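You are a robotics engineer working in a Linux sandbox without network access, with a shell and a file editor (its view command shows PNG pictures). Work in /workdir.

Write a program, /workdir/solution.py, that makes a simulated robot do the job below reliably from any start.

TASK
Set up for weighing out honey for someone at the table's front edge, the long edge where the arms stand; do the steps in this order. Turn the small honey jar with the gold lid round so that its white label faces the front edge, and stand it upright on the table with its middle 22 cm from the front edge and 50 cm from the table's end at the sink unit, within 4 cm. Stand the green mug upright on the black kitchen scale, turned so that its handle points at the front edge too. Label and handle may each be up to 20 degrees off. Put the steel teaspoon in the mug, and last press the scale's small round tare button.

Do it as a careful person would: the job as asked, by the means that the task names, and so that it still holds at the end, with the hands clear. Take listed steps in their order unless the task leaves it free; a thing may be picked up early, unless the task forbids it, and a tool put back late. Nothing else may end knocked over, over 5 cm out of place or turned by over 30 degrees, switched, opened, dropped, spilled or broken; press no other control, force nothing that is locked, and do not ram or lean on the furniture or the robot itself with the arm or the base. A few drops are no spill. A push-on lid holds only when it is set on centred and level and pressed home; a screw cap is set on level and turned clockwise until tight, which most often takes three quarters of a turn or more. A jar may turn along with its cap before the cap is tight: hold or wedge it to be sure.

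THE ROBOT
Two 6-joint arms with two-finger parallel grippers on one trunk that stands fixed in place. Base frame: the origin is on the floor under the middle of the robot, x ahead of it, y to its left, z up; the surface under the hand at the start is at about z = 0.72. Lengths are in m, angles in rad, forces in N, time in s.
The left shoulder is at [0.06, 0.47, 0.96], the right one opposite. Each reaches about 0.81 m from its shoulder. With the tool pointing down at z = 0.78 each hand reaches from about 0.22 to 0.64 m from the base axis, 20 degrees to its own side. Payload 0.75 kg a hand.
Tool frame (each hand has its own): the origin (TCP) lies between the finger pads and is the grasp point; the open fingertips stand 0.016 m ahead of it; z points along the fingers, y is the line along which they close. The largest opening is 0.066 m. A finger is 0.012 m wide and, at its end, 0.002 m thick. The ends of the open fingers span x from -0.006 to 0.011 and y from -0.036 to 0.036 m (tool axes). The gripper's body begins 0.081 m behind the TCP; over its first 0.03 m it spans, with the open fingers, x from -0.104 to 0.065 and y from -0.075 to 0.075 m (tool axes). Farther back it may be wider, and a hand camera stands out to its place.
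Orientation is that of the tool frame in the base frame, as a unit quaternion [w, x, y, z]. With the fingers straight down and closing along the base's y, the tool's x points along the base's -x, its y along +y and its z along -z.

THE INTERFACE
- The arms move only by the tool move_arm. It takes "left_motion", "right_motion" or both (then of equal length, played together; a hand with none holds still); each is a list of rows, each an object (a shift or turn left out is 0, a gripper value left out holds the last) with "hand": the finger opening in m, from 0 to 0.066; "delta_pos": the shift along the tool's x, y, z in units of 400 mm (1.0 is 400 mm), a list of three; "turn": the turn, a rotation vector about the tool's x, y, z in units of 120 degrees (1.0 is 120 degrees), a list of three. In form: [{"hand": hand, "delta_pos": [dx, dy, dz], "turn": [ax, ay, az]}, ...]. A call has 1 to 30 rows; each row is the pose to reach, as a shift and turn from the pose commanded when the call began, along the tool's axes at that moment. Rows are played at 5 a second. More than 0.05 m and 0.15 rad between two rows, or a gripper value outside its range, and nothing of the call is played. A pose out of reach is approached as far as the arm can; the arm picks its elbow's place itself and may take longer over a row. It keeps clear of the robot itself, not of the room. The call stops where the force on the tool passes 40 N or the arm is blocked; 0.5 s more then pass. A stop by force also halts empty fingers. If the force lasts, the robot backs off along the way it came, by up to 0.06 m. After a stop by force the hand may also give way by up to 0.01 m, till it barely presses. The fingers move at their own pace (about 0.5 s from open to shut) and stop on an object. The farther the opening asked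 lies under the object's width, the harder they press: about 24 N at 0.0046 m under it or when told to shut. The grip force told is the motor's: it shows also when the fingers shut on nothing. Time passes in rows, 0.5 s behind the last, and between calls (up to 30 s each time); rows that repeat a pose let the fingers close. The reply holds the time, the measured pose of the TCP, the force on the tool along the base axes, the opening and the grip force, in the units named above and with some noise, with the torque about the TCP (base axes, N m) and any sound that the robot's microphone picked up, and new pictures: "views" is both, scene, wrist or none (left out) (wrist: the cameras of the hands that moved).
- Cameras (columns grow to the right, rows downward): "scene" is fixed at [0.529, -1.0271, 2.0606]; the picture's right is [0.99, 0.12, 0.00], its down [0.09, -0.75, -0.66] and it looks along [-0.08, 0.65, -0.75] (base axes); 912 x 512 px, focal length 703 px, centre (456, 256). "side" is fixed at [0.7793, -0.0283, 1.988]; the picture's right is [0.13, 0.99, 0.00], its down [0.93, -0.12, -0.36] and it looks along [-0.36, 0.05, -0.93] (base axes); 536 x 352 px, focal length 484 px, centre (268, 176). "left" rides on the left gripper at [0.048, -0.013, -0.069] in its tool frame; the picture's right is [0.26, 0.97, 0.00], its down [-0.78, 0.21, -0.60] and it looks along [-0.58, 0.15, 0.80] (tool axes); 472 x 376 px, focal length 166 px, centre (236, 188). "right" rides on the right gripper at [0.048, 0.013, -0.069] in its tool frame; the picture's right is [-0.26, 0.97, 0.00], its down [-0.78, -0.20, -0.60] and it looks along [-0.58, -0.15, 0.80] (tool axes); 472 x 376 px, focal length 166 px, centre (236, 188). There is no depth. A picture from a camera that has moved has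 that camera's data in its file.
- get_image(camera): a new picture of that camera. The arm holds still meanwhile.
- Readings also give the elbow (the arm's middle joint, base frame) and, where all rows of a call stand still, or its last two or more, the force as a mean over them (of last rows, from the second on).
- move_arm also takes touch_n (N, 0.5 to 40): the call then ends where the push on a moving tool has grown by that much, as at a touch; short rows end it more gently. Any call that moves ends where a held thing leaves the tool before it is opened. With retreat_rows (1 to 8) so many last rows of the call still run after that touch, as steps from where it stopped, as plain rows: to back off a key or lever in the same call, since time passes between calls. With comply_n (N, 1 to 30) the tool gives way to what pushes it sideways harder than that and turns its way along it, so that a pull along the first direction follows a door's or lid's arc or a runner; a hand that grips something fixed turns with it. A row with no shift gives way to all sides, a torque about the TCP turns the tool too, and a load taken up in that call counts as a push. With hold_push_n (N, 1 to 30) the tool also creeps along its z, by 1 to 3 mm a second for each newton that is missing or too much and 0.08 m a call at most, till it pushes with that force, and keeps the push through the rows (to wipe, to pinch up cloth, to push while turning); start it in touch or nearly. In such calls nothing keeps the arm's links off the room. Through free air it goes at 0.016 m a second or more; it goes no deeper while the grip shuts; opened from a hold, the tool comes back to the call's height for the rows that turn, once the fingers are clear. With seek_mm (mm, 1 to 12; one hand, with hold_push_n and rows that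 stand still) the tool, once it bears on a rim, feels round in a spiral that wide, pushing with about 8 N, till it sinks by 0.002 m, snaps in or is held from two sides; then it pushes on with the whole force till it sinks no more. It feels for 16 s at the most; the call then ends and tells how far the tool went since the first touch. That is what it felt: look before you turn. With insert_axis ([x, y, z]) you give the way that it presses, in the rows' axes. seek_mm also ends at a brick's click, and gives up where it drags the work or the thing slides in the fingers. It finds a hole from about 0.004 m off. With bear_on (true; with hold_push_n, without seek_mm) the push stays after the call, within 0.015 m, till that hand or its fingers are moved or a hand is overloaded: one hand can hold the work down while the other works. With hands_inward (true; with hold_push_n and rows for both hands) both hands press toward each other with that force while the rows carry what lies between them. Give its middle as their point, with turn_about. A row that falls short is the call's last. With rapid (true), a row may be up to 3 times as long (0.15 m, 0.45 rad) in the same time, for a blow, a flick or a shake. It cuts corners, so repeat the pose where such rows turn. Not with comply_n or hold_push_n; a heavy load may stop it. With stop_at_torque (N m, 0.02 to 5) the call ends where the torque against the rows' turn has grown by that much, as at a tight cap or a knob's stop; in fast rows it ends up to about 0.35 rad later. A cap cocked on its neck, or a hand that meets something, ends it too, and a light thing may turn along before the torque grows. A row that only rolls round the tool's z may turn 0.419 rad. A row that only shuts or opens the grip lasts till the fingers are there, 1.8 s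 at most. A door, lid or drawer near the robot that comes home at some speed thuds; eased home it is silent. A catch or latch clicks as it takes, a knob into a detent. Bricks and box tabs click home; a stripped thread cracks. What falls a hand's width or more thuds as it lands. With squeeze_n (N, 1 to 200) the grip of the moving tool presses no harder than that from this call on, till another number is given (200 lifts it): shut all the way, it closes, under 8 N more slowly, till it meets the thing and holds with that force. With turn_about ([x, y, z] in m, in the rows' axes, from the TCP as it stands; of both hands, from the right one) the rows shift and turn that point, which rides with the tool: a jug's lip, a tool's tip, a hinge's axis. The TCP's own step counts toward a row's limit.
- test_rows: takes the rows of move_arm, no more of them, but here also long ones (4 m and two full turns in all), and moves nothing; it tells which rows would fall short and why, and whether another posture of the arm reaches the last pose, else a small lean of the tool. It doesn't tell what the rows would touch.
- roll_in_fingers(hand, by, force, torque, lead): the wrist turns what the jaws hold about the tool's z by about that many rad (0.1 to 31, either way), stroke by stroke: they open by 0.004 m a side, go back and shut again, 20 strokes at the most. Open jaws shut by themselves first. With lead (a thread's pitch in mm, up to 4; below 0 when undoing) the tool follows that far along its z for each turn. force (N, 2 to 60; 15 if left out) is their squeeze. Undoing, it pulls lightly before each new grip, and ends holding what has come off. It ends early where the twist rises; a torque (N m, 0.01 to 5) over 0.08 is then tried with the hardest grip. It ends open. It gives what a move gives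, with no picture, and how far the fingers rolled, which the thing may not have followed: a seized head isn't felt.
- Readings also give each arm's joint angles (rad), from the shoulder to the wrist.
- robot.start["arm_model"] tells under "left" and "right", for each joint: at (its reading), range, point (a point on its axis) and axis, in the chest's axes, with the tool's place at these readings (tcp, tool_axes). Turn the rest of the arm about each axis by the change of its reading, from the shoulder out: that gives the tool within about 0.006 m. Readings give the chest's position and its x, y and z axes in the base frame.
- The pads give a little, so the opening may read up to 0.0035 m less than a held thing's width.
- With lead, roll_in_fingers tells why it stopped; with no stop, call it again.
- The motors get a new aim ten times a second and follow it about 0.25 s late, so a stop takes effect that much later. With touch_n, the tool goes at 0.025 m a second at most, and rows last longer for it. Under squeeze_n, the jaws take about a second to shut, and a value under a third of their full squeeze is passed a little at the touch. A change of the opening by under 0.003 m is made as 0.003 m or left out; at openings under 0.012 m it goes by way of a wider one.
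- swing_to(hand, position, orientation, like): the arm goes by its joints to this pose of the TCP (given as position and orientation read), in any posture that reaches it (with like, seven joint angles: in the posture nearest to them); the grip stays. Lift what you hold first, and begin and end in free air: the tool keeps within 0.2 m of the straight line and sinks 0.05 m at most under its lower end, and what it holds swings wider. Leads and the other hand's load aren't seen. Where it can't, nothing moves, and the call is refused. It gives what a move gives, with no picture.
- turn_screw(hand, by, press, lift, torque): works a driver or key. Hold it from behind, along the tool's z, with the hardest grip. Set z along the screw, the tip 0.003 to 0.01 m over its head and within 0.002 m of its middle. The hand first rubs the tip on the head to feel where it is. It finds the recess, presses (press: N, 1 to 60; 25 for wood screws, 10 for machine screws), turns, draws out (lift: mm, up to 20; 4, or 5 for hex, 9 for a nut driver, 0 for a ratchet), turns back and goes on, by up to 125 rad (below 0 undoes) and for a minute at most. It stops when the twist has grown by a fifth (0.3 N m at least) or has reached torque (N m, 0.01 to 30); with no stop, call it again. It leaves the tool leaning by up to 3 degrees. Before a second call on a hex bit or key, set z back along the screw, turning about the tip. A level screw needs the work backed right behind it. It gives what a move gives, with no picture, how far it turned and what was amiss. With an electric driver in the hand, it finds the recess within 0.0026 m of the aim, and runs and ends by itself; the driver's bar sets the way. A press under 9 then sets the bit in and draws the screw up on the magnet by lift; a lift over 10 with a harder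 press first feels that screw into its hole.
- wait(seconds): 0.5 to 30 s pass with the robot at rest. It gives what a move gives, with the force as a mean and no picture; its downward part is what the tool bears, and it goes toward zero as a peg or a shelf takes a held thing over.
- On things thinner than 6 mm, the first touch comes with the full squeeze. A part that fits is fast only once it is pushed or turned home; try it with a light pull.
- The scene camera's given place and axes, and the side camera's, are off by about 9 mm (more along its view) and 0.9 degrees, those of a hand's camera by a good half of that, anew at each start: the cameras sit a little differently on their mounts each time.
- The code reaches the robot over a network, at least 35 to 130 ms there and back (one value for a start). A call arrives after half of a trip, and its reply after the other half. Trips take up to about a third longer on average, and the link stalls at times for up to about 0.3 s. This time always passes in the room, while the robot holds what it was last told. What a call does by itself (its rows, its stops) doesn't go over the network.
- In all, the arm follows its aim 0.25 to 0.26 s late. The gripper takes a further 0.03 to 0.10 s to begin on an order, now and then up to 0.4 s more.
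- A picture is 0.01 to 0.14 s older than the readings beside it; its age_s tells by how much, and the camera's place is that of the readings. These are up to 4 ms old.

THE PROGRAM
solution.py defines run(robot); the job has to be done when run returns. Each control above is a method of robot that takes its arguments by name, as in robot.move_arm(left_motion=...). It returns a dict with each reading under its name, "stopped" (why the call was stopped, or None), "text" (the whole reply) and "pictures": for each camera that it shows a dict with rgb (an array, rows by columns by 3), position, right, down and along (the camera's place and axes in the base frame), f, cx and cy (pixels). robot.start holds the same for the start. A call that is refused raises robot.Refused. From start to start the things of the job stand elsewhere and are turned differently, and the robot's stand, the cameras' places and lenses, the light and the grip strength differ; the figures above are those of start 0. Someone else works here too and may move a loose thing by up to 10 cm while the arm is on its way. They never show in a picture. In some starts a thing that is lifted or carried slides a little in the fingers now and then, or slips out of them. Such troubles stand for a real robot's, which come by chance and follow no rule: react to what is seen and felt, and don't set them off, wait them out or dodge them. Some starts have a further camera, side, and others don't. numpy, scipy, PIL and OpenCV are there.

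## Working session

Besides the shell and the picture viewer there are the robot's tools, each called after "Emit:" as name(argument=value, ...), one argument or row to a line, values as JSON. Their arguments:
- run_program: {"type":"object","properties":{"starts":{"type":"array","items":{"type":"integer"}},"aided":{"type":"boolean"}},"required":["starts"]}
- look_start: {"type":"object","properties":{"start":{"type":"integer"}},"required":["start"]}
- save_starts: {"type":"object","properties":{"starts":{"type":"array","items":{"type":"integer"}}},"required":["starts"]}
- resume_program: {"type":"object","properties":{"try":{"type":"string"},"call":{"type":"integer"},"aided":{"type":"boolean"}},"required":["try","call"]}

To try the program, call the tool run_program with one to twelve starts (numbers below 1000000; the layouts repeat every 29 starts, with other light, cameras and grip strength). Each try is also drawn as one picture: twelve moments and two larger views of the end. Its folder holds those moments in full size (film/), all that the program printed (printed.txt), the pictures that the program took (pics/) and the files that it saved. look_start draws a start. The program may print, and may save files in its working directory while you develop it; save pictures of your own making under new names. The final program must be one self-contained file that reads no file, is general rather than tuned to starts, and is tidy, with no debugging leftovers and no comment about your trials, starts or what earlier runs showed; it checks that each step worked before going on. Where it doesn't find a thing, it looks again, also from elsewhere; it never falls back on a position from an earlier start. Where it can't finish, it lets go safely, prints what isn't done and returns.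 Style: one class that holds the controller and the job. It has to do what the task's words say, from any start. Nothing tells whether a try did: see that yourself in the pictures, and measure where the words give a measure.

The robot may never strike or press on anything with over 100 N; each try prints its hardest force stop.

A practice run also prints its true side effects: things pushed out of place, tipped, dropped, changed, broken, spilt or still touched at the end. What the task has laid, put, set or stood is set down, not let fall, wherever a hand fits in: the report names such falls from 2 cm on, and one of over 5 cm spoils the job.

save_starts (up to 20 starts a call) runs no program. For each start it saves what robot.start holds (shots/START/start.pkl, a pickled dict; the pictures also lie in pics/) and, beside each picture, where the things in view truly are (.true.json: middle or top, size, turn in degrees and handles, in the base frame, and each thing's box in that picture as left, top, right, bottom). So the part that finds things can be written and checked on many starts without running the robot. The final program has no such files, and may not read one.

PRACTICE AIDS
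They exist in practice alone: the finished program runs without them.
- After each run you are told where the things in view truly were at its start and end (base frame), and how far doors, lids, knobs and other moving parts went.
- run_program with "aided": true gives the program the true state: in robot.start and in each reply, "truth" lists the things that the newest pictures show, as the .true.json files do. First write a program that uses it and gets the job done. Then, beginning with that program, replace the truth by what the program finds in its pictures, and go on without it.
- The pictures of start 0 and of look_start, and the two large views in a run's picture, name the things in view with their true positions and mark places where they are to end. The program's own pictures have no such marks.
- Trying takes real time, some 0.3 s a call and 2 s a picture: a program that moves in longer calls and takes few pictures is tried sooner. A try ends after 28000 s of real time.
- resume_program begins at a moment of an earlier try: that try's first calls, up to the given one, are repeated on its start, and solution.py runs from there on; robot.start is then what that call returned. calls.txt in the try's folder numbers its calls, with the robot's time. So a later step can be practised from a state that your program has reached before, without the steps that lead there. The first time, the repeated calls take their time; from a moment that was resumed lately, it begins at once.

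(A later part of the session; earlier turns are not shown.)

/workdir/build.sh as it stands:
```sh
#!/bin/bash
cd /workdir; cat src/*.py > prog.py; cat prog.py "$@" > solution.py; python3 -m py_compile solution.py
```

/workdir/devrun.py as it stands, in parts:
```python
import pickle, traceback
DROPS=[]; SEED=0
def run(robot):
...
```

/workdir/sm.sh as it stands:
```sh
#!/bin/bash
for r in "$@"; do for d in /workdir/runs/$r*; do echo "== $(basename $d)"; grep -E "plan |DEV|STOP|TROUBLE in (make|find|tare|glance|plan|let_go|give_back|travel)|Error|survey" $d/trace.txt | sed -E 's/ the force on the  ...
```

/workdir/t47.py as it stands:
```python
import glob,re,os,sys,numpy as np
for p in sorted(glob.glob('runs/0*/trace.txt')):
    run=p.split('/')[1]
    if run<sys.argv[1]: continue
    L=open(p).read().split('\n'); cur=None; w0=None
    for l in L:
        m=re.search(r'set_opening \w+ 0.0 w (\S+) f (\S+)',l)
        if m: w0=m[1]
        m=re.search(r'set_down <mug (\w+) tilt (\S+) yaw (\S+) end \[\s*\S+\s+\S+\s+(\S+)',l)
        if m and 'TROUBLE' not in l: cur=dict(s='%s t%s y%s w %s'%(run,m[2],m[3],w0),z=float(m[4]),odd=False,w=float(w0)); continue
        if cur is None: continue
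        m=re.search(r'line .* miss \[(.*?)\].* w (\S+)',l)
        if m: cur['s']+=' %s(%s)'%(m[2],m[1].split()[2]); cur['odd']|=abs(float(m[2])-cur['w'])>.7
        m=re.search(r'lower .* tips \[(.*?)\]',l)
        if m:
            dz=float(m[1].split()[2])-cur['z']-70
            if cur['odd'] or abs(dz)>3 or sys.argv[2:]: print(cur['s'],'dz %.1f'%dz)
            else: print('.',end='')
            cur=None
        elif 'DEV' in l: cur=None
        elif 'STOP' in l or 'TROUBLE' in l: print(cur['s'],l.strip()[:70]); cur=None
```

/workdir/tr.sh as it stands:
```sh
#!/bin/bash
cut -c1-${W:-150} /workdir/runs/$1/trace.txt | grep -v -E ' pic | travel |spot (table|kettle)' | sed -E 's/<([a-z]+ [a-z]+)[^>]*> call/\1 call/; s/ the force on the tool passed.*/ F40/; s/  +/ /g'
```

```bash
cd /workdir && python3 t47.py 014 | cut -c1-130; echo; python3 t47.py 014 all | grep -o 'dz .*' | awk '{print $2}' | sort -n | tr '\n' ' '
```

```text
....014_start8 t-12 y15 w 5.3 5.3(-1.4) 5.0(-0.4) dz 4.7
.....................................018_start9 t24 y-150 w 4.2 236.4       STOP stopped in row 6 (right hand): the held thing lef
...019_start19 t0 y-165 w 4.5 4.5(-3.1) 3.9(0.6) dz 3.7
......020_start25 t0 y15 w 5.1 5.1(-3.2) 253.5       STOP stopped in row 18 (right hand): the held thing left t
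020_start25 t0 y-165 w 4.5 4.5(-2.8) 3.5(0.7) dz 2.6
.........022_start1 t0 y15 w 8.2 4.8(0.) 4.8(-2.3) dz 12.5
022_start10 t0 y-30 w 5.6 5.0(-3.6) 5.0(-1.2) dz 3.5
..022_start7 t0 y150 w 8.6 5.1(-1.7) 5.1(-1.5) dz 6.6
.....023_start19 t0 y-165 w 4.8 3.6(-3.4) 273.9       STOP stopped in row 15 (right hand): the held thing left t
023_start23 t0 y-30 w 4.7 4.9(0.9) 4.9(-5.6) dz 18.9
.023_start26 t0 y-0 w 3.6 3.6(-1.5) 3.6(-2.2) dz 14.5
...023_start9 t24 y-150 w 5.6 5.6(0.8) 5.6(1.) dz 3.1

-2.8 -1.5 -1.4 -1.4 -1.4 -1.4 -1.1 -1.1 -1.0 -0.8 -0.6 -0.4 -0.4 -0.4 -0.3 -0.3 -0.3 -0.3 -0.2 -0.2 -0.2 -0.1 -0.1 0.0 0.0 0.0 0.1 0.1 0.1 0.2 0.2 0.2 0.2 0.2 0.3 0.3 0.3 0.5 0.5 0.5 0.5 0.5 0.7 0.7 0.8 0.8 1.0 1.0 1.1 1.2 1.2 1.3 1.4 1.4 1.4 1.6 1.7 1.9 2.0 2.1 2.1 2.1 2.3 2.3 2.4 2.4 2.4 2.6 2.8 2.9 3.0 3.1 3.5 3.7 4.7 6.6 12.5 14.5 18.9 
```

```bash
cd /workdir && cat t35.py | head -60; (timeout 550 python3 t9.py > t9.out 2>&1 &) ; timeout 500 python3 t35.py 1 40 > t35.out 2>&1; tail -45 t35.out | cut -c1-150
```

```text
# spoon dropped at random places near the scale: does the policy get through?
from t9 import *
rng=np.random.default_rng(int(sys.argv[1])); ok=0; n=0
while n<int(sys.argv[2]):
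    s=rng.integers(29); job=setup(s)
    for k in ('jar','mug'): job.places[k]=job.goal(k)
    pl=job.places['scale']+[rng.uniform(-.13,.15),rng.uniform(-.1,.25),0,rng.uniform(-3.14,3.14)]; job.places['spoon']=pl
    fr=job.lie('spoon'); pl[2]=fr[2,3]; pts=carry(fr,body_points('spoon'))
    if min(distance_to(SOLIDS[k],job.places[k],pts).min() for k in ('jar','mug'))<0.002 or length((pts-job.places['mug'][:3])[:,:2]).min()<.04: continue
    n+=1; t0=time.time(); txt='%s pitch %.0f'%((pl-job.places['scale'])*[1e3,1e3,1e3,1/DEG],np.degrees(np.arcsin(fr[2,0]))); r=play(job); ok+=bool(r)
    print(s,txt,job.txt,'%.0fs'%(time.time()-t0),flush=True)
print(ok,n)
13 [136. -50.   0. 161.] pitch 0  | spoon r t14 m0.77[  -3. -211.] | spoon r t-15 m1.68 in, tilt 67 5s
7 [ 24. -90.  15.  91.] pitch 7  | spoon r t0 m1.43 in, tilt 72 1s
3 [ -3. -53.  18. -35.] pitch 0  | mug r t0 m1.84[-113. -211.] | spoon r t15 m1.83[ 107. -211.] | mug r t0 m2.00[0. 0.] | spoon r t15 m1.30[  -3. -211
1 [  6. 243.   0. 166.] pitch 0  | spoon l t-12 m0.96[-58. 269.] | spoon l t-28 m1.76 in, tilt 54 4s
21 [ 142.   81.    0. -138.] pitch 0  | spoon l t-12 m0.74[-58. 269.] | spoon l t-28 m1.76 in, tilt 54 4s
22 [-119.   85.    8.  -15.] pitch 3  | mug r t0 m1.83[-113. -211.] | jar l t12 m2.41[-10.  90.] | jar l t12 m2.00[0. 0.] | jar l t12 m2.41[-10.  90.]
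26 [-113.  124.    0.  127.] pitch -11  | spoon l t0 m1.21 in, tilt 72 1s
6 [-57. 194.   0.   3.] pitch 0  | spoon r t0 m0.95 in, tilt 72 1s
23 [  95.  -33.   18. -151.] pitch 9  | spoon r t26 m0.53[  -3. -211.] | spoon r t-15 m1.68 in, tilt 67 4s
6 [111. 207.   0. -10.] pitch 0  | jar r t45 m2.12[-65. 210.] | spoon r t-15 m1.89[  -3. -211.] | jar l t35 m1.80[0. 0.] | spoon r t-15 m1.68 in, tilt
24 [-53. -98.   8.  52.] pitch 3  | spoon r t0 m1.24 in, tilt 72 1s
7 [ 104.   -1.   18. -102.] pitch 9  | mug r t0 m1.83[-113. -211.] | spoon l t-14 m1.41[-58. 389.] | mug r t0 m2.00[0. 0.] | spoon l t-28 m1.74 in, ti
4 [ 35. -91.  15.  62.] pitch 7  | spoon r t0 m1.54 in, tilt 72 1s
13 [102. 210.   0.  58.] pitch 0  | jar l t12 m2.34[-65. 150.] | spoon l t0 m1.56[107. 389.] | jar l t12 m2.00[0. 0.] | spoon l t0 m1.24 in, tilt 72 2
26 [ -61.  169.    0. -104.] pitch 0  | spoon l t-28 m1.76 in, tilt 54 1s
25 [-112.  189.    0. -121.] pitch 0  | spoon l t-28 m1.76 in, tilt 54 1s
5 [-12. -63.  18.  48.] pitch 9  | spoon r t0 m1.06 in, tilt 72 1s
11 [113. 121.   0. 112.] pitch 0  | mug r t0 m1.83[-113. -211.] | spoon l t26 m0.81[-58. 389.] | mug r t0 m2.00[0. 0.] | spoon l t-28 m1.75 in, tilt 5
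26 [  84.  144.    0. -134.] pitch 0  | spoon l t-26 m0.96[-58. 269.] | spoon l t-28 m1.76 in, tilt 54 5s
13 [-28.  57.  18. -48.] pitch 9  | spoon l t0 m1.07 in, tilt 72 1s
3 [-42. 102.   0. 170.] pitch -10  | spoon l t28 m0.95[-113.  269.] | spoon l t-15 m1.67 in, tilt 67 5s
25 [ 92. 166.   0.  35.] pitch 0  | mug r t0 m1.83[-113. -211.] | jar l t12 m2.35[-10. 150.] | spoon l t0 m1.45[-113.  449.] | jar l t12 m2.00[0. 0.] 
22 [127. 141.   0.   0.] pitch 0  | mug r t0 m1.83[-113. -211.] | jar l t12 m2.35[-10. 150.] | spoon l t15 m1.58[-113.  449.] | jar l t12 m2.00[0. 0.]
3 [-65. 194.   0. -40.] pitch 0  | spoon l t-15 m1.25 in, tilt 67 1s
27 [147. 165.   0. -50.] pitch 0  | spoon l t-26 m1.10[107. 209.] | spoon l t-15 m1.68 in, tilt 67 4s
20 [-125.   73.    9.  170.] pitch -6  | spoon l t15 m1.05[-113.  269.] | spoon l t-28 m1.76 in, tilt 54 5s
14 [-50. 162.   0. -21.] pitch 0  | spoon l t0 m1.43 in, tilt 72 1s
20 [123. -94.   0. -71.] pitch -11  | spoon r t28 m0.99[  52. -151.] | spoon r t-15 m1.65 in, tilt 67 4s
6 [150.  -8.   0. 126.] pitch 0  | spoon r t0 m1.41 in, tilt 72 1s
17 [ 83. -91.   9. -19.] pitch -6  | spoon r t14 m1.02[ -58. -211.] | spoon r t-15 m1.68 in, tilt 67 4s
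16 [111. 156.   0.  37.] pitch 0  | mug r t0 m1.83[-113. -211.] | spoon r t26 m0.42[-113.  209.] | mug r t0 m2.00[0. 0.] | spoon l t0 m1.29[-113.  269
17 [-49. 174.   0. -89.] pitch 0  | spoon l t-28 m1.76 in, tilt 54 1s
15 [140.  89.   0.  99.] pitch 0  | spoon r t-26 m0.51[-113. -151.] | spoon r t-28 m1.76 in, tilt 54 5s
2 [  18.  114.    0. -168.] pitch 0  | mug l t0 m2.04[-58. 389.] | spoon r t23 m0.46[ -58. -211.] | mug l t0 m1.88[0. 0.] | spoon r t0 m1.24 in, tilt 
26 [  59.  100.    8. -123.] pitch 3  | spoon l t28 m0.87[107. 149.] | spoon l t-28 m1.70 in, tilt 54 4s
5 [137. -46.   1.   4.] pitch -10  | spoon r t14 m0.88[ -58. -151.] | spoon r t-15 m1.68 in, tilt 67 5s
4 [-117.  -39.    9. -111.] pitch -6  | spoon l t28 m1.17 in, tilt 54 1s
18 [ -4. 235.   0. 163.] pitch 0  | spoon l t-14 m0.47[-58. 269.] | spoon l t-28 m1.76 in, tilt 54 5s
15 [ 93. 135.   0. 124.] pitch 0  | spoon l t28 m0.79[-58. 269.] | spoon l t-28 m1.76 in, tilt 54 5s
11 [-124.  -59.    0.  -50.] pitch 0  | spoon r t28 m1.00[  -3. -151.] | spoon r t0 m1.54 in, tilt 72 5s
39 40
```

```bash
cd /workdir && sleep 45; tail -31 t9.out | cut -c1-170; grep -n "^DROPS" devdrop.py; sed -i 's/^DROPS=\[\]; SEED=0/DROPS=[]; SEED=0/' devrun.py; sed 's/^DROPS=\[\]; SEED=0/DROPS=[("insert",.05,.22)]*1; SEED=0/' devrun.py > devdrop.py; ./build.sh devdrop.py
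```

```text
0 115  | jar l t35 m1.76 slide[0. 0.] | mug r t0 m2.00[0. 0.] | spoon l t-15 m1.68 in, tilt 67 2s
1 122  | jar l t12 m2.00 slide[0. 0.] | mug r t0 m2.00[0. 0.] | spoon l t-28 m1.76 in, tilt 54 2s
2 81  | jar l t12 m2.00 slide[0. 0.] | mug r t0 m1.88[0. 0.] | spoon l t-15 m1.50 in, tilt 67 2s
3 122  | jar l t35 m1.22 slide[0. 0.] | mug r t0 m1.65[0. 0.] | spoon l t-15 m1.50 in, tilt 67 1s
4 37  | jar l t12 m2.00 slide[0. 0.] | mug r t0 m2.00[0. 0.] | spoon l t-28 m1.76 in, tilt 54 2s
5 92  | jar l t45 m1.71 slide[0. 0.] | mug r t0 m2.00[0. 0.] | spoon l t-15 m1.63 in, tilt 67 2s
6 56  | jar r t12 m1.90 slide[0. 0.] | mug r t0 m2.00[0. 0.] | spoon l t-15 m1.26[ -3. 329.] | spoon r t-15 m1.68 in, tilt 67 5s
7 81  | jar l t24 m1.90 slide[0. 0.] | mug r t0 m2.00[0. 0.] | spoon l t0 m1.24 in, tilt 72 2s
8 69  | jar l t35 m1.19 slide[0. 0.] | mug r t-12 m1.78[0. 0.] | spoon l t-28 m1.76 in, tilt 54 2s
9 77  | jar l t45 m1.68 slide[0. 0.] | mug r t-12 m1.23[  -3. -211.] | mug r t24 m1.66[0. 0.] | spoon l t-15 m1.30 in, tilt 67 4s
10 80  | jar l t12 m2.00 slide[0. 0.] | mug r t0 m1.88[0. 0.] | spoon l t-15 m1.55 in, tilt 67 1s
11 124  | jar l t45 m1.71 slide[0. 0.] | mug r t0 m1.89[0. 0.] | spoon l t-15 m1.57 in, tilt 67 1s
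12 89  | jar l t12 m1.91 slide[0. 0.] | mug r t0 m2.00[0. 0.] | spoon l t0 m1.54 in, tilt 72 1s
13 84  | jar l t24 m1.82 slide[0. 0.] | mug r t0 m1.71[0. 0.] | spoon l t-28 m1.54 in, tilt 54 1s
14 72  | jar l t45 m1.69 slide[0. 0.] | mug r t0 m2.00[0. 0.] | spoon l t-15 m1.67 in, tilt 67 1s
15 76  | jar l t12 m2.00 slide[0. 0.] | mug r t0 m2.00[0. 0.] | spoon l t0 m1.34[-91. 319.] | spoon l t-28 m1.76 in, tilt 54 5s
16 123  | jar l t12 m2.00 slide[0. 0.] | mug r t0 m2.00[0. 0.] | spoon l t-28 m1.76 in, tilt 54 1s
17 99  | jar l t12 m2.00 slide[0. 0.] | mug r t0 m2.00[0. 0.] | spoon l t-15 m1.64 in, tilt 67 1s
18 128  | jar l t12 m2.00 slide[0. 0.] | mug r t0 m1.83[0. 0.] | spoon l t-15 m1.68 in, tilt 67 1s
19 74  | jar l t35 m0.98 slide[0. 0.] | mug r t0 m2.00[0. 0.] | spoon l t-28 m1.76 in, tilt 54 1s
20 115  | jar l t12 m2.00 slide[0. 0.] | mug r t0 m1.84[0. 0.] | spoon l t0 m1.54 in, tilt 72 1s
21 100  | jar l t45 m1.54 slide[0. 0.] | mug r t0 m2.00[0. 0.] | spoon l t-28 m1.76 in, tilt 54 1s
22 148  | jar l t45 m1.71 slide[0. 0.] | mug r t0 m2.00[0. 0.] | spoon l t-28 m1.76 in, tilt 54 1s
23 73  | jar l t24 m1.90 slide[0. 0.] | mug r t0 m1.88[0. 0.] | spoon l t-15 m1.39 in, tilt 67 1s
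24 95  | jar l t45 m1.60 slide[0. 0.] | mug r t0 m2.00[0. 0.] | spoon l t-28 m1.76 in, tilt 54 1s
25 62  | jar l t12 m2.00 slide[0. 0.] | mug r t0 m2.00[0. 0.] | spoon l t0 m1.11 in, tilt 72 1s
26 61  | jar l t35 m1.80 slide[0. 0.] | mug r t0 m2.00[0. 0.] | spoon l t-15 m1.49 in, tilt 67 1s
27 76  | jar l t35 m1.66 slide[0. 0.] | mug r t0 m2.00[0. 0.] | spoon l t0 m1.41 in, tilt 72 1s
28 66  | jar l t35 m1.80 slide[0. 0.] | mug r t24 m1.34[0. 0.] | spoon l t-28 m1.76 in, tilt 54 1s
4:DROPS=[("insert",.05,.22)]*2; SEED=3
```

Emit:
run_program(
  starts=[9,16,19,23,28,6,15],
  aided=true,
)

```text
start 9: the program ran to its end; ended at 1180 s after 584 calls; force stops 0; side effects: none; picture: runs/025_start9/film.png
truly, at the start (base frame, m): honey jar middle [0.638, 0.11, 0.768], turned -19.0 degrees; pale worktable top top [0.628, 0.41, 0.72], turned -90.0 degrees; mug middle [0.501, -0.277, 0.767], turned 162.0 degrees; kitchen scale pan top [0.468, 0.0, 0.738], turned -90.0 degrees; teaspoon middle [0.461, 0.311, 0.727], turned -16.0 degrees; kitchen scale tare button middle [0.364, -0.055, 0.739], slid to -0.0 (shut 0.0, open 0.002); kettle switch middle [0.572, 0.548, 0.937], turned to 0.0 degrees (shut 0.0, open 14.0); kettle lid middle [0.659, 0.609, 0.926], turned to -0.0 degrees (shut 0.0, open 78.0); kitchen scale middle [0.45, 0.0, 0.729], turned -90.0 degrees; electric kettle middle [0.63, 0.589, 0.829], turned -145.0 degrees
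truly, at the end (base frame, m): honey jar middle [0.473, 0.184, 0.768], turned -93.0 degrees; pale worktable top top [0.628, 0.41, 0.72], turned -90.0 degrees; mug middle [0.456, 0.0, 0.785], turned 179.0 degrees; kitchen scale pan top [0.468, 0.0, 0.738], turned -90.0 degrees; teaspoon middle [0.429, 0.036, 0.745], turned 61.0 degrees; kitchen scale tare button middle [0.364, -0.055, 0.739], slid to -0.0 (shut 0.0, open 0.002); kettle switch middle [0.572, 0.548, 0.937], turned to 0.0 degrees (shut 0.0, open 14.0); sponge middle [0.5, -0.67, 0.926]; lid middle [0.473, 0.184, 0.812], turned -93.0 degrees
truly, parts that move: kitchen scale tare button slides from 0 (shut) to 2 (open) mm: -0 at the start, -0 to -0 on the way, -0 at the end; kettle switch turns from 0 (shut) to 14 (open) degrees: 0 at the start, 0 to 0 on the way, 0 at the end; kettle lid turns from 0 (shut) to 78 (open) degrees: -0 at the start, -0 to -0 on the way, -0 at the end; top left sink unit drawer slides from 0 (shut) to 475 (open) mm: 0 at the start, 0 to 0 on the way, 0 at the end; second left sink unit drawer slides from 0 (shut) to 475 (open) mm: 0 at the start, 0 to 0 on the way, 0 at the end
Trying again: dev drop
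Trying again: the fingers don't get to the jar
Trying again: the spoon is not where it was
Trying again: the jar is not where it was
Trying again: the spoon is not where it was
Trying again: the spoon is not where it was
Trying again: no way to move the spoon
Trying again: no way to move the spoon
Trying again: no way to move the spoon
Trying again: no way to move the spoon
Trying again: no way to move the spoon
Trying again: no way to move the spoon
Trying again: no way to move the spoon
Giving up: no way to move the spoon. Not done: put the spoon in the mug; press the tare button.

start 16: the program ran to its end; ended at 515 s after 287 calls; force stops 0; side effects: none; picture: runs/025_start16/film.png
truly, at the start (base frame, m): honey jar middle [0.515, 0.115, 0.768], turned 109.0 degrees; pale worktable top top [0.578, 0.36, 0.72], turned -90.0 degrees; mug middle [0.472, -0.301, 0.767], turned -19.0 degrees; kitchen scale pan top [0.418, -0.05, 0.738], turned -90.0 degrees; teaspoon middle [0.353, 0.361, 0.727], turned 136.0 degrees; kitchen scale tare button middle [0.314, -0.105, 0.739], slid to -0.0 (shut 0.0, open 0.002); lid middle [0.515, 0.115, 0.812], turned 109.0 degrees; kitchen scale middle [0.4, -0.05, 0.729], turned -90.0 degrees; kettle switch middle [0.522, 0.498, 0.937], turned to 0.0 degrees (shut 0.0, open 14.0)
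truly, at the end (base frame, m): honey jar middle [0.424, 0.129, 0.768], turned -91.0 degrees; pale worktable top top [0.578, 0.36, 0.72], turned -90.0 degrees; mug middle [0.401, -0.049, 0.785], turned 176.0 degrees; kitchen scale pan top [0.418, -0.05, 0.738], turned -90.0 degrees; teaspoon middle [0.419, -0.073, 0.808], turned 100.0 degrees; kitchen scale tare button middle [0.314, -0.105, 0.739], slid to -0.0 (shut 0.0, open 0.002); kettle switch middle [0.522, 0.498, 0.937], turned to 0.0 degrees (shut 0.0, open 14.0); sponge middle [0.45, -0.72, 0.926]; kettle lid middle [0.609, 0.559, 0.926], turned to -0.0 degrees (shut 0.0, open 78.0); lid middle [0.424, 0.129, 0.812], turned -91.0 degrees; electric kettle middle [0.58, 0.539, 0.829], turned -145.0 degrees
truly, parts that move: kitchen scale tare button slides from 0 (shut) to 2 (open) mm: -0 at the start, -0 to 1.8 on the way, -0 at the end; kettle switch turns from 0 (shut) to 14 (open) degrees: 0 at the start, 0 to 0 on the way, 0 at the end; kettle lid turns from 0 (shut) to 78 (open) degrees: -0 at the start, -0 to -0 on the way, -0 at the end; top left sink unit drawer slides from 0 (shut) to 475 (open) mm: 0 at the start, 0 to 0 on the way, 0 at the end
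Trying again: the mug is not where it was
Trying again: dev drop

start 19: the program ran to its end; ended at 531 s after 316 calls; force stops 0; side effects: none; picture: runs/025_start19/film.png
truly, at the start (base frame, m): honey jar middle [0.575, 0.025, 0.768], turned 130.0 degrees; pale worktable top top [0.578, 0.36, 0.72], turned -90.0 degrees; mug middle [0.476, -0.272, 0.767], turned -134.0 degrees; kitchen scale pan top [0.418, -0.05, 0.738], turned -90.0 degrees; teaspoon middle [0.42, 0.326, 0.727], turned 44.0 degrees; kitchen scale tare button middle [0.314, -0.105, 0.739], slid to -0.0 (shut 0.0, open 0.002); lid middle [0.575, 0.025, 0.812], turned 130.0 degrees; kitchen scale middle [0.4, -0.05, 0.729], turned -90.0 degrees; kettle switch middle [0.522, 0.498, 0.937], turned to 0.0 degrees (shut 0.0, open 14.0)
truly, at the end (base frame, m): honey jar middle [0.419, 0.129, 0.768], turned -86.0 degrees; pale worktable top top [0.578, 0.36, 0.72], turned -90.0 degrees; mug middle [0.404, -0.046, 0.785], turned 176.0 degrees; kitchen scale pan top [0.418, -0.05, 0.738], turned -90.0 degrees; teaspoon middle [0.442, -0.054, 0.808], turned 164.0 degrees; kitchen scale tare button middle [0.314, -0.105, 0.739], slid to -0.0 (shut 0.0, open 0.002); kettle switch middle [0.522, 0.498, 0.937], turned to 0.0 degrees (shut 0.0, open 14.0); sponge middle [0.45, -0.72, 0.926]; kettle lid middle [0.609, 0.559, 0.926], turned to -0.0 degrees (shut 0.0, open 78.0); electric kettle middle [0.58, 0.539, 0.829], turned -145.0 degrees
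truly, parts that move: kitchen scale tare button slides from 0 (shut) to 2 (open) mm: -0 at the start, -0 to 1.1 on the way, -0 at the end; kettle switch turns from 0 (shut) to 14 (open) degrees: 0 at the start, 0 to 0 on the way, 0 at the end; kettle lid turns from 0 (shut) to 78 (open) degrees: -0 at the start, -0 to -0 on the way, -0 at the end; top left sink unit drawer slides from 0 (shut) to 475 (open) mm: 0 at the start, 0 to 0 on the way, 0 at the end; second left sink unit drawer slides from 0 (shut) to 475 (open) mm: 0 at the start, 0 to 0 on the way, 0 at the end
Trying again: dev drop

start 23: the program ran to its end; ended at 3868 s after 2050 calls; force stops 0; side effects: none; picture: runs/025_start23/film.png
truly, at the start (base frame, m): honey jar middle [0.573, 0.124, 0.768], turned -175.0 degrees; pale worktable top top [0.578, 0.41, 0.72], turned -90.0 degrees; mug middle [0.465, -0.173, 0.767], turned 74.0 degrees; kitchen scale pan top [0.418, 0.0, 0.738], turned -90.0 degrees; teaspoon middle [0.504, 0.407, 0.727], turned 2.0 degrees; kitchen scale tare button middle [0.314, -0.055, 0.739], slid to -0.0 (shut 0.0, open 0.002); kitchen scale middle [0.4, 0.0, 0.729], turned -90.0 degrees; lid middle [0.573, 0.124, 0.812], turned -175.0 degrees
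truly, at the end (base frame, m): honey jar middle [0.423, 0.175, 0.768], turned -90.0 degrees; pale worktable top top [0.578, 0.41, 0.72], turned -90.0 degrees; mug middle [0.4, 0.001, 0.785], turned -179.0 degrees; kitchen scale pan top [0.418, 0.0, 0.738], turned -90.0 degrees; teaspoon middle [0.423, 0.03, 0.813], turned -151.0 degrees; kitchen scale tare button middle [0.314, -0.055, 0.739], slid to -0.0 (shut 0.0, open 0.002); kettle switch middle [0.522, 0.548, 0.937], turned to 0.0 degrees (shut 0.0, open 14.0); sponge middle [0.45, -0.67, 0.926]; kettle lid middle [0.609, 0.609, 0.926], turned to -0.0 degrees (shut 0.0, open 78.0); lid middle [0.423, 0.175, 0.812], turned -90.0 degrees; top left sink unit drawer middle [0.581, -0.554, 0.789], slid to 0.0 (shut 0.0, open 0.475)
truly, parts that move: kitchen scale tare button slides from 0 (shut) to 2 (open) mm: -0 at the start, -0 to -0 on the way, -0 at the end; kettle switch turns from 0 (shut) to 14 (open) degrees: 0 at the start, 0 to 0 on the way, 0 at the end; kettle lid turns from 0 (shut) to 78 (open) degrees: -0 at the start, -0 to -0 on the way, -0 at the end; top left sink unit drawer slides from 0 (shut) to 475 (open) mm: 0 at the start, 0 to 0 on the way, 0 at the end; second left sink unit drawer slides from 0 (shut) to 475 (open) mm: 0 at the start, 0 to 0 on the way, 0 at the end; third left sink unit drawer slides from 0 (shut) to 475 (open) mm: 0 at the start, 0 to 0 on the way, 0 at the end
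Trying again: the mug is not where it was
Trying again: dev drop
Trying again: the spoon is not to be seen
Trying again: the spoon is not to be seen
Trying again: the spoon is not to be seen
Trying again: the spoon is not to be seen
Trying again: the spoon is not to be seen
Trying again: the spoon is not to be seen
Trying again: the spoon is not to be seen
Giving up: the spoon is not to be seen. Not done: put the spoon in the mug; press the tare button.

start 28: the program ran to its end; ended at 598 s after 350 calls; force stops 0; side effects: none; picture: runs/025_start28/film.png
truly, at the start (base frame, m): honey jar middle [0.587, 0.111, 0.768], turned 60.0 degrees; pale worktable top top [0.578, 0.46, 0.72], turned -90.0 degrees; mug middle [0.47, -0.166, 0.767], turned 146.0 degrees; kitchen scale pan top [0.418, 0.05, 0.738], turned -90.0 degrees; teaspoon middle [0.368, 0.389, 0.727], turned -77.0 degrees; kitchen scale tare button middle [0.314, -0.005, 0.739], slid to -0.0 (shut 0.0, open 0.002); kitchen scale middle [0.4, 0.05, 0.729], turned -90.0 degrees; lid middle [0.587, 0.111, 0.812], turned 60.0 degrees; tear strip middle [0.671, -0.05, 0.725], turned -90.0 degrees; tear strip middle [0.672, -0.15, 0.725], turned -90.0 degrees
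truly, at the end (base frame, m): honey jar middle [0.433, 0.229, 0.768], turned -89.0 degrees; pale worktable top top [0.578, 0.46, 0.72], turned -90.0 degrees; mug middle [0.406, 0.052, 0.785], turned -178.0 degrees; kitchen scale pan top [0.418, 0.05, 0.738], turned -90.0 degrees; teaspoon middle [0.398, 0.053, 0.811], turned 15.0 degrees; kitchen scale tare button middle [0.314, -0.005, 0.739], slid to -0.0 (shut 0.0, open 0.002); sponge middle [0.45, -0.62, 0.926]; kettle switch middle [0.522, 0.598, 0.937], turned to 0.0 degrees (shut 0.0, open 14.0); lid middle [0.433, 0.229, 0.812], turned -89.0 degrees; kettle lid middle [0.609, 0.659, 0.926], turned to -0.0 degrees (shut 0.0, open 78.0); top left sink unit drawer middle [0.581, -0.504, 0.789], slid to 0.0 (shut 0.0, open 0.475)
truly, parts that move: kitchen scale tare button slides from 0 (shut) to 2 (open) mm: -0 at the start, -0 to 2 on the way, -0 at the end; top left sink unit drawer slides from 0 (shut) to 475 (open) mm: 0 at the start, 0 to 0 on the way, 0 at the end; kettle switch turns from 0 (shut) to 14 (open) degrees: 0 at the start, 0 to 0 on the way, 0 at the end; kettle lid turns from 0 (shut) to 78 (open) degrees: -0 at the start, -0 to -0 on the way, -0 at the end; second left sink unit drawer slides from 0 (shut) to 475 (open) mm: 0 at the start, 0 to 0 on the way, 0 at the end
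Trying again: dev drop
Trying again: the spoon is not where it was

start 6: the program ran to its end; ended at 510 s after 303 calls; force stops 0; side effects: none; picture: runs/025_start6/film.png
truly, at the start (base frame, m): honey jar middle [0.588, -0.185, 0.768], turned 170.0 degrees; pale worktable top top [0.578, 0.16, 0.72], turned -90.0 degrees; mug middle [0.507, -0.459, 0.767], turned -6.0 degrees; kitchen scale pan top [0.418, -0.25, 0.738], turned -90.0 degrees; teaspoon middle [0.452, 0.157, 0.727], turned 15.0 degrees; kitchen scale tare button middle [0.314, -0.305, 0.739], slid to -0.0 (shut 0.0, open 0.002); kitchen scale middle [0.4, -0.25, 0.729], turned -90.0 degrees; kettle switch middle [0.522, 0.298, 0.937], turned to 0.0 degrees (shut 0.0, open 14.0); lid middle [0.588, -0.185, 0.812], turned 170.0 degrees
truly, at the end (base frame, m): honey jar middle [0.425, -0.074, 0.768], turned -88.0 degrees; pale worktable top top [0.578, 0.16, 0.72], turned -90.0 degrees; mug middle [0.401, -0.248, 0.785], turned 179.0 degrees; kitchen scale pan top [0.418, -0.25, 0.738], turned -90.0 degrees; teaspoon middle [0.404, -0.231, 0.809], turned -64.0 degrees; kitchen scale tare button middle [0.314, -0.305, 0.739], slid to -0.0 (shut 0.0, open 0.002); kettle switch middle [0.522, 0.298, 0.937], turned to 0.0 degrees (shut 0.0, open 14.0); kettle lid middle [0.609, 0.359, 0.926], turned to -0.0 degrees (shut 0.0, open 78.0); kitchen scale middle [0.4, -0.25, 0.729], turned -90.0 degrees
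truly, parts that move: kitchen scale tare button slides from 0 (shut) to 2 (open) mm: -0 at the start, -0 to 2 on the way, -0 at the end; kettle switch turns from 0 (shut) to 14 (open) degrees: 0 at the start, 0 to 0 on the way, 0 at the end; kettle lid turns from 0 (shut) to 78 (open) degrees: -0 at the start, -0 to -0 on the way, -0 at the end
Trying again: dev drop

start 15: the program ran to its end; ended at 471 s after 272 calls; force stops 0; side effects: none; picture: runs/025_start15/film.png
truly, at the start (base frame, m): honey jar middle [0.517, 0.143, 0.768], turned 170.0 degrees; pale worktable top top [0.578, 0.36, 0.72], turned -90.0 degrees; mug middle [0.489, -0.269, 0.767], turned 62.0 degrees; kitchen scale pan top [0.418, -0.05, 0.738], turned -90.0 degrees; teaspoon middle [0.323, 0.221, 0.727], turned 85.0 degrees; kitchen scale tare button middle [0.314, -0.105, 0.739], slid to -0.0 (shut 0.0, open 0.002); lid middle [0.517, 0.143, 0.812], turned 170.0 degrees; kitchen scale middle [0.4, -0.05, 0.729], turned -90.0 degrees; kettle switch middle [0.522, 0.498, 0.937], turned to 0.0 degrees (shut 0.0, open 14.0)
truly, at the end (base frame, m): honey jar middle [0.433, 0.131, 0.768], turned -89.0 degrees; pale worktable top top [0.578, 0.36, 0.72], turned -90.0 degrees; mug middle [0.406, -0.05, 0.785], turned -180.0 degrees; kitchen scale pan top [0.418, -0.05, 0.738], turned -90.0 degrees; teaspoon middle [0.417, -0.029, 0.809], turned -81.0 degrees; kitchen scale tare button middle [0.314, -0.105, 0.739], slid to -0.0 (shut 0.0, open 0.002); kettle switch middle [0.522, 0.498, 0.937], turned to 0.0 degrees (shut 0.0, open 14.0); sponge middle [0.45, -0.72, 0.926]; kettle lid middle [0.609, 0.559, 0.926], turned to -0.0 degrees (shut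 0.0, open 78.0); electric kettle middle [0.58, 0.539, 0.829], turned -145.0 degrees
truly, parts that move: kitchen scale tare button slides from 0 (shut) to 2 (open) mm: -0 at the start, -0 to 2 on the way, -0 at the end; kettle switch turns from 0 (shut) to 14 (open) degrees: 0 at the start, 0 to 0 on the way, 0 at the end; kettle lid turns from 0 (shut) to 78 (open) degrees: -0 at the start, -0 to -0 on the way, -0 at the end; top left sink unit drawer slides from 0 (shut) to 475 (open) mm: 0 at the start, 0 to 0 on the way, 0 at the end; second left sink unit drawer slides from 0 (shut) to 475 (open) mm: 0 at the start, 0 to 0 on the way, 0 at the end
Trying again: the mug is not where it was
Trying again: dev drop
```

```bash
cd /workdir; python3 t46.py 025 | cut -c1-120; for s in 19 16 28 6 15; do grep -A14 " tare " runs/025_start$s/trace.txt | grep -E "lower|SOUND|line .*0.005" | sed -E 's/  +/ /g' | cut -c1-150; done; ./sm.sh 025_start9 | head -40; ./sm.sh 025_start23 | head -12
```

```text
025_start15 l t  0 y 180 reach 384 along  -86 side -1.5 z0 720 dz -0.7 Fz 15.4 n  7 w 7.0
025_start15 l t-15 y 180 reach 481 along  -86 side -1.0 z0 720 dz  6.1 Fz 12.5 n  4 w 7.7
025_start16 l t-28 y 180 reach 348 along  -91 side -0.9 z0 720 dz -0.7 Fz 16.7 n  8 w 7.6
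025_start16 l t  0 y 180 reach 472 along  -86 side -0.1 z0 720 dz -2.9 Fz 13.9 n  9 w 5.1
025_start19 l t-28 y 180 reach 376 along  -85 side  0.3 z0 720 dz  0.3 Fz 20.8 n  7 w 7.3
025_start19 r t 28 y  -0 reach 500 along  -85 side  2.8 z0 738 dz 18.3 Fz 11.1 n  7 w 7.3
025_start23 l t-15 y 180 reach 416 along  -82 side -0.3 z0 720 dz  0.9 Fz 23.4 n  8 w 7.2
025_start23 r t-28 y 180 reach 632 along  -82 side  2.5 z0 720 dz 19.5 Fz 12.7 n  9 w 7.4
025_start23 r t-15 y 180 reach 457 along  -86 side -0.4 z0 720 dz  1.3 Fz 15.6 n  6 w 7.3
025_start28 l t-28 y 180 reach 306 along  -87 side  1.5 z0 720 dz  1.5 Fz 29.9 n  7 w 7.1
025_start28 l t 28 y 180 reach 597 along  -89 side  1.1 z0 720 dz  1.6 Fz 12.2 n  7 w 7.1
025_start28 l t-28 y 180 reach 314 along  -87 side  2.4 z0 720 dz  1.7 Fz 19.5 n  6 w 7.1
025_start6 l t-15 y 180 reach 482 along  -85 side  0.0 z0 720 dz  0.2 Fz 13.4 n  7 w 7.2
025_start6 r t-15 y 180 reach 575 along  -84 side  1.6 z0 720 dz  0.3 Fz 12.8 n  8 w 7.2
025_start6 r t 15 y  -0 reach 429 along  -86 side  2.3 z0 720 dz -0.4 Fz 11.6 n  7 w 7.2
025_start9 l t-15 y 180 reach 399 along  -85 side  1.5 z0 720 dz  0.2 Fz 13.3 n  6 w 7.0
 506.2 line right 0.005 0.0015 miss [0.5 0.4 0.2] calls 2 w 0.0
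 510.1 SOUND heard: click
 511.6 lower right 0.018 True tips [ 312.7 -109.1 740.8] F [-1.5, -2.1, 8.1] calls 7
 488.0 line right 0.005 0.0015 miss [ 1.4 -0. -0. ] calls 2 w 0.0
 492.7 SOUND heard: click
 494.2 lower right 0.018 True tips [315.2 -99.4 740.8] F [-8.0, -8.7, 8.8] calls 8
 569.7 line right 0.005 0.0015 miss [ 0.4 -0.3 -0.9] calls 1 w 0.0
 574.4 SOUND heard: click
 576.0 lower right 0.018 True tips [317.1 -5.2 742.1] F [-6.9, -10.4, 9.9] calls 8
 482.5 line right 0.005 0.0015 miss [-0.7 0. 0. ] calls 1 w 0.0
 487.2 SOUND heard: click
 488.8 lower right 0.018 True tips [ 321.5 -304.5 740.3] F [-10.9, -8.9, 19.6] calls 8
 441.7 line right 0.005 0.0015 miss [ 0.7 -0.8 -0.3] calls 1 w 0.0
 447.1 SOUND heard: click
 448.6 lower right 0.018 True tips [ 312.7 -102.9 739.3] F [-4.1, -10.1, 10.9] calls 9
== 025_start9
0.0 survey call 0
123.9 plan jar False -> <jar left tilt 45 yaw 60 end [ 479. 183.9 720. -179.4] merit 1.70>
197.7 plan mug False -> <mug right tilt -12 yaw -30 end [ 362.9 -207.3 720. 120. ] merit 1.14>
262.9 plan mug False -> <mug right tilt 24 yaw -150 end [ 473.4 0.4 738. -179.4] merit 1.66>
330.4 plan spoon False -> <spoon left tilt -15 yaw 180 end [478. -4.2 768.5 90. ] merit 1.27>
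367.2 DEV DROP at [467.8 83.7 999.5]
370.3 TROUBLE in travel dev drop
374.3 TROUBLE in make dev drop
450.2 plan spoon False -> None
450.2 plan spoon True -> None
450.2 plan mug True -> None
450.2 plan jar True -> <jar left tilt 12 yaw -120 end [468. 273.8 720. 0. ] merit 2.41>
491.2 TROUBLE in make the fingers don't get to the jar
511.8 plan spoon False -> None
511.8 plan spoon True -> None
511.8 plan mug True -> None
511.8 plan jar True -> <jar left tilt 12 yaw 60 end [468. 273.8 720. -60. ] merit 2.12>
538.3 TROUBLE in glance the spoon is not where it was
543.5 TROUBLE in make the spoon is not where it was
623.8 plan spoon False -> None
623.8 plan spoon True -> None
623.8 plan mug True -> None
623.8 plan jar True -> <jar left tilt 12 yaw 60 end [468. 273.8 720. -90. ] merit 2.12>
654.9 TROUBLE in make the jar is not where it was
666.3 plan spoon False -> None
666.3 plan spoon True -> None
666.3 plan mug True -> None
666.3 plan jar True -> <jar left tilt 12 yaw 60 end [468. 273.8 720. 60. ] merit 2.12>
693.9 TROUBLE in glance the spoon is not where it was
699.0 TROUBLE in make the spoon is not where it was
779.7 plan spoon False -> None
779.7 plan spoon True -> None
779.7 plan mug True -> None
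779.7 plan jar True -> <jar left tilt 12 yaw 60 end [ 468. 273.8 720. -180. ] merit 2.12>
806.2 TROUBLE in glance the spoon is not where it was
811.4 TROUBLE in make the spoon is not where it was
892.3 plan spoon False -> None
892.3 plan spoon True -> None
892.3 plan mug True -> None
== 025_start23
0.0 survey call 0
114.5 plan jar False -> <jar left tilt 24 yaw -135 end [423. 175. 720. 179.7] merit 1.90>
194.4 plan mug False -> <mug right tilt 0 yaw -30 end [418.6 -2. 738. 179.7] merit 1.89>
218.8 TROUBLE in make the mug is not where it was
225.6 plan mug False -> <mug right tilt 0 yaw -30 end [418.6 -2. 738. 179.7] merit 1.89>
279.0 plan spoon False -> <spoon left tilt -15 yaw 180 end [421.3 -5.3 768.5 105. ] merit 1.41>
324.1 DEV DROP at [433.7 50.7 967.2]
327.1 TROUBLE in travel dev drop
330.8 TROUBLE in make dev drop
399.6 plan spoon False -> <spoon left tilt -26 yaw -170 end [414.8 -4.4 768.5 45. ] merit 0.39>
399.6 plan spoon True -> None
```

```bash
cd /workdir && cat pz.py; grep -n -A12 "DEV DROP" runs/025_start23/trace.txt | sed -E 's/  +/ /g' | cut -c1-130; grep -A40 "DEV DROP" runs/025_start23/trace.txt | grep pic | head
```

```text
# pz.py RUN [stack prefix] : zoomed crops round the believed place of a thing in chosen pictures
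from dev_replay import *
import sys
name=os.environ.get('N','spoon'); H=int(os.environ.get('H',80)); ims=[]
for a in sys.argv[1:]:
    run,idx=a.split(':'); L=logload(run)
    if idx[0].isalpha(): 
        key,lo,hi=idx.split(','); idx=[i for i,(c,r,p) in enumerate(L['log']) if r['stack'] and r['stack'][-1].replace('<','').startswith(key+' '+name) and c in HANDS][int(lo):int(hi)]
    else: idx=[int(i) for i in idx.split(',')]
    job=replay(dict(start=L['start'],log=[L['log'][i] for i in idx])); c=pickle.load(open(f'runs/{run}/cal.pkl','rb'))
    for n in job.errors: job.errors[n][:]=c['errors'][n]
    for s,a in job.arms.items(): a.fingers=c['fingers'][s]
    job.wood=c['wood']
    for i,v in zip(idx,job.views):
        job.prepare(v); pl=v.info['places']; job.places=pl; K=200/H
        im=cv2.resize(np.uint8(np.clip(v.rgb*1.3,0,255)),None,fx=K,fy=K,interpolation=cv2.INTER_CUBIC)
        pts=carry(job.lie(name),body_points(name)); mark(im,v,pts,K,r=1); x,y=np.int32(np.clip(project(v,pts.mean(0)),0,[471,375])*K)
        im=cv2.copyMakeBorder(im,200,200,200,200,0)[y:y+400,x:x+400].copy(); cv2.putText(im,'%s %d'%(run,i),(5,15),0,.5,(255,255,255)); ims.append(im)
        t=[t for t in v.info.get('truth',[]) if name in t['name']]
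        if t: print(run,i,t[0]['centre'],t[0]['yaw'],pl[name]*[1e3,1e3,1e3,1/DEG])
while len(ims)%4: ims.append(ims[0]*0)
cv2.imwrite('v/a.png',np.vstack([np.hstack(ims[i:i+4]) for i in range(0,len(ims),4)])[...,::-1])
153: 324.1 DEV DROP at [433.7 50.7 967.2]
154- 324.1 SOUND heard: thud
155- 327.1 TROUBLE in travel dev drop
156- 327.1 TROUBLE in insert dev drop
157- 327.1 give_back <spoon left tilt -15 yaw 180 end [421.3 -5.3 768.5 105. ] merit 1.41> call 182
158- 327.1 let_go <spoon left tilt -15 yaw 180 end [421.3 -5.3 768.5 105. ] merit 1.41> call 182
159- 330.8 line left 0.007 miss [ 5.8 -1.3 1.3] calls 2 w 0.0
160- 330.8 TROUBLE in make dev drop
161- 330.8 TROUBLE in advance dev drop
162- 330.8 look_again call 184
163- 330.8 find mug call 184
164- 338.0 travel left calls 2 w 65.9
165- 338.8 pic 44 left
 338.8     pic 44 left
 344.6     pic 45 left
 346.7   pic 46 left
 352.5   pic 47 left
 372.7   pic 48 right
 376.3     pic 49 right
 399.6     pic 50 left
 424.3         pic 51 scene
 425.1         pic 52 right
 425.1         pic 53 side
```

```bash
cd /workdir && ./tr.sh 025_start23 | sed -n '/^ 399.6 plan/,/^ 7[0-9][0-9]/p' | head -60; grep -A90 "^ 399.6 plan" runs/025_start23/trace.txt | grep -E "pic|insert" | sed -E 's/  +/ /g' | cut -c1-40 | tr '\n' ';'
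```

```text
 399.6 plan spoon False -> <spoon left tilt -26 yaw -170 end [414.8 -4.4 768.5 45. ] merit 0.39>
 399.6 plan spoon True -> None
 399.6 plan mug True -> <mug left tilt 0 yaw 30 end [359.2 385.4 720. -30. ] merit 2.04>
 399.6 make mug left call 214
 399.6 take mug left call 214
 424.3 glance mug left call 215
 426.4 search mug 0.03 -> [419.4 0.2 738. 178. ] score 0.61 seen 0.63 doubt 8
 428.0 line left 0.008 0.0015 miss [1.3 0.1 0.1] calls 1 w 39.9
 429.6 line left 0.005 0.002 miss [ 0.8 -1. 0.5] calls 1 w 39.9
 432.1 set_opening left 0.0 w 3.9 f 31.7
 432.1 set_down <mug left tilt 0 yaw 30 end [359.2 385.4 720. -30. ] merit 2.04> call 225
 434.2 line left 0.007 0.005 miss [-0.2 1.2 -2. ] calls 1 w 3.9
 443.5 line left 0.006 0.004 miss [-0.9 1. -0.8] calls 1 w 3.5
 446.5 lower left 0.022 False tips [359.9 349.5 800.9] F [0.7, -2.7, 11.3] calls 4
 446.5 let_go mug left call 233
 449.0 set_opening left 0.04 w 40.6 f 0.0
 451.4 line left 0.007 miss [0.8 0.4 1.9] calls 1 w 40.6
 451.4 look_again call 236
 451.4 find mug call 236
 458.8 spot mug -> [350.5 386.8 720. -27. ] score 0.43 seen 1.34 doubt 3
 458.8 advance mug call 242
 458.8 plan spoon True -> <spoon right tilt -28 yaw 180 end [ 520.7 -215.5 720. 0. ] merit 1.35>
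 458.8 make spoon right call 242
 458.8 take spoon right call 242
 480.4 glance spoon right call 246
 482.3 search spoon 0.03 -> [453.6 111.2 720. 27.3] score 0.79 seen 0.79 doubt 0
 484.6 line right 0.008 0.0015 miss [0.9 0.6 0. ] calls 1 w 24.3
 492.2 line right 0.005 0.002 miss [-1.3 0.5 -0.1] calls 5 w 24.3
 499.1 lower right 0.018 False tips [379.6 75.8 741.9] F [-13.3, -25.3, 12.7] calls 9
 501.6 set_opening right 0.0 w 7.4 f 32.5
 501.6 set_down <spoon right tilt -28 yaw 180 end [ 520.7 -215.5 720. 0. ] merit 1.35> call 269
 504.9 line right 0.007 0.005 miss [-0.9 -0.4 -0.2] calls 1 w 7.3
 512.0 line right 0.006 0.004 miss [ 1.8 0.2 -2.1] calls 1 w 7.3
 519.6 lower right 0.022 False tips [ 437.8 -214.2 726.3] F [-8.1, -7.7, 12.7] calls 10
 519.6 let_go spoon right call 283
 522.1 set_opening right 0.024 w 24.3 f 0.1
 525.1 line right 0.007 miss [-2.9 1. 2.2] calls 1 w 24.3
 525.1 look_again call 286
 525.1 find spoon call 286
 537.1 spot spoon -> [ 522. -215.5 720. -0.8] score 0.85 seen 1.68 doubt 0
 537.1 advance mug call 293
 537.1 plan mug False -> <mug left tilt 0 yaw 30 end [418.6 -2. 738. 179.7] merit 1.87>
 537.1 make mug left call 293
 537.1 take mug left call 293
 555.1 glance mug left call 297
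 557.1 search mug 0.03 -> [350.4 386.4 720. -26. ] score 0.30 seen 0.63 doubt 4
 558.7 line left 0.008 0.0015 miss [-0.8 -0.4 -0.5] calls 1 w 40.0
 560.3 line left 0.005 0.002 miss [-0.2 -0. -0.3] calls 1 w 40.0
 562.8 set_opening left 0.0 w 3.6 f 32.3
 562.8 set_down <mug left tilt 0 yaw 30 end [418.6 -2. 738. 179.7] merit 1.87> call 307
 564.6 line left 0.007 0.005 miss [-2.9 -2.6 -0.2] calls 1 w 3.6
 577.0 glance mug left call 311
 579.2 line left 0.006 0.004 miss [ 0.4 -0.2 1.5] calls 1 w 3.5
 588.5 lower left 0.022 False tips [403.8 28.5 808.4] F [7.2, -7.7, 14.1] calls 12
 588.5 let_go mug left call 328
 591.0 set_opening left 0.04 w 39.6 f 0.0
 593.3 line left 0.007 miss [-0.4 -1. 2.9] calls 1 w 39.6
 593.3 look_again call 331
 593.3 find mug call 331
 604.2 spot mug -> [ 421.3 -0.3 738. -176. ] score 0.69 seen 1.52 doubt 8
```

```bash
cd /workdir && N=mug H=90 python3 pz.py 025_start23:49,50,54,57,58,59,60,61
```

```text
025_start23 49 [0.402, 0.002, 0.785] 178.0 [418.817  -0.431 738.    178.   ]
025_start23 50 [0.402, 0.002, 0.785] 178.0 [418.817  -0.431 738.    178.   ]
025_start23 54 [0.402, 0.002, 0.785] 178.0 [418.817  -0.431 738.    178.   ]
025_start23 57 [0.367, 0.381, 0.767] -26.0 [350.541 386.777 720.    -27.   ]
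025_start23 58 [0.367, 0.381, 0.767] -26.0 [350.541 386.777 720.    -27.   ]
025_start23 59 [0.367, 0.381, 0.767] -26.0 [350.541 386.777 720.    -27.   ]
025_start23 60 [0.367, 0.381, 0.767] -26.0 [350.541 386.777 720.    -27.   ]
025_start23 61 [0.367, 0.381, 0.767] -26.0 [350.541 386.777 720.    -27.   ]
```

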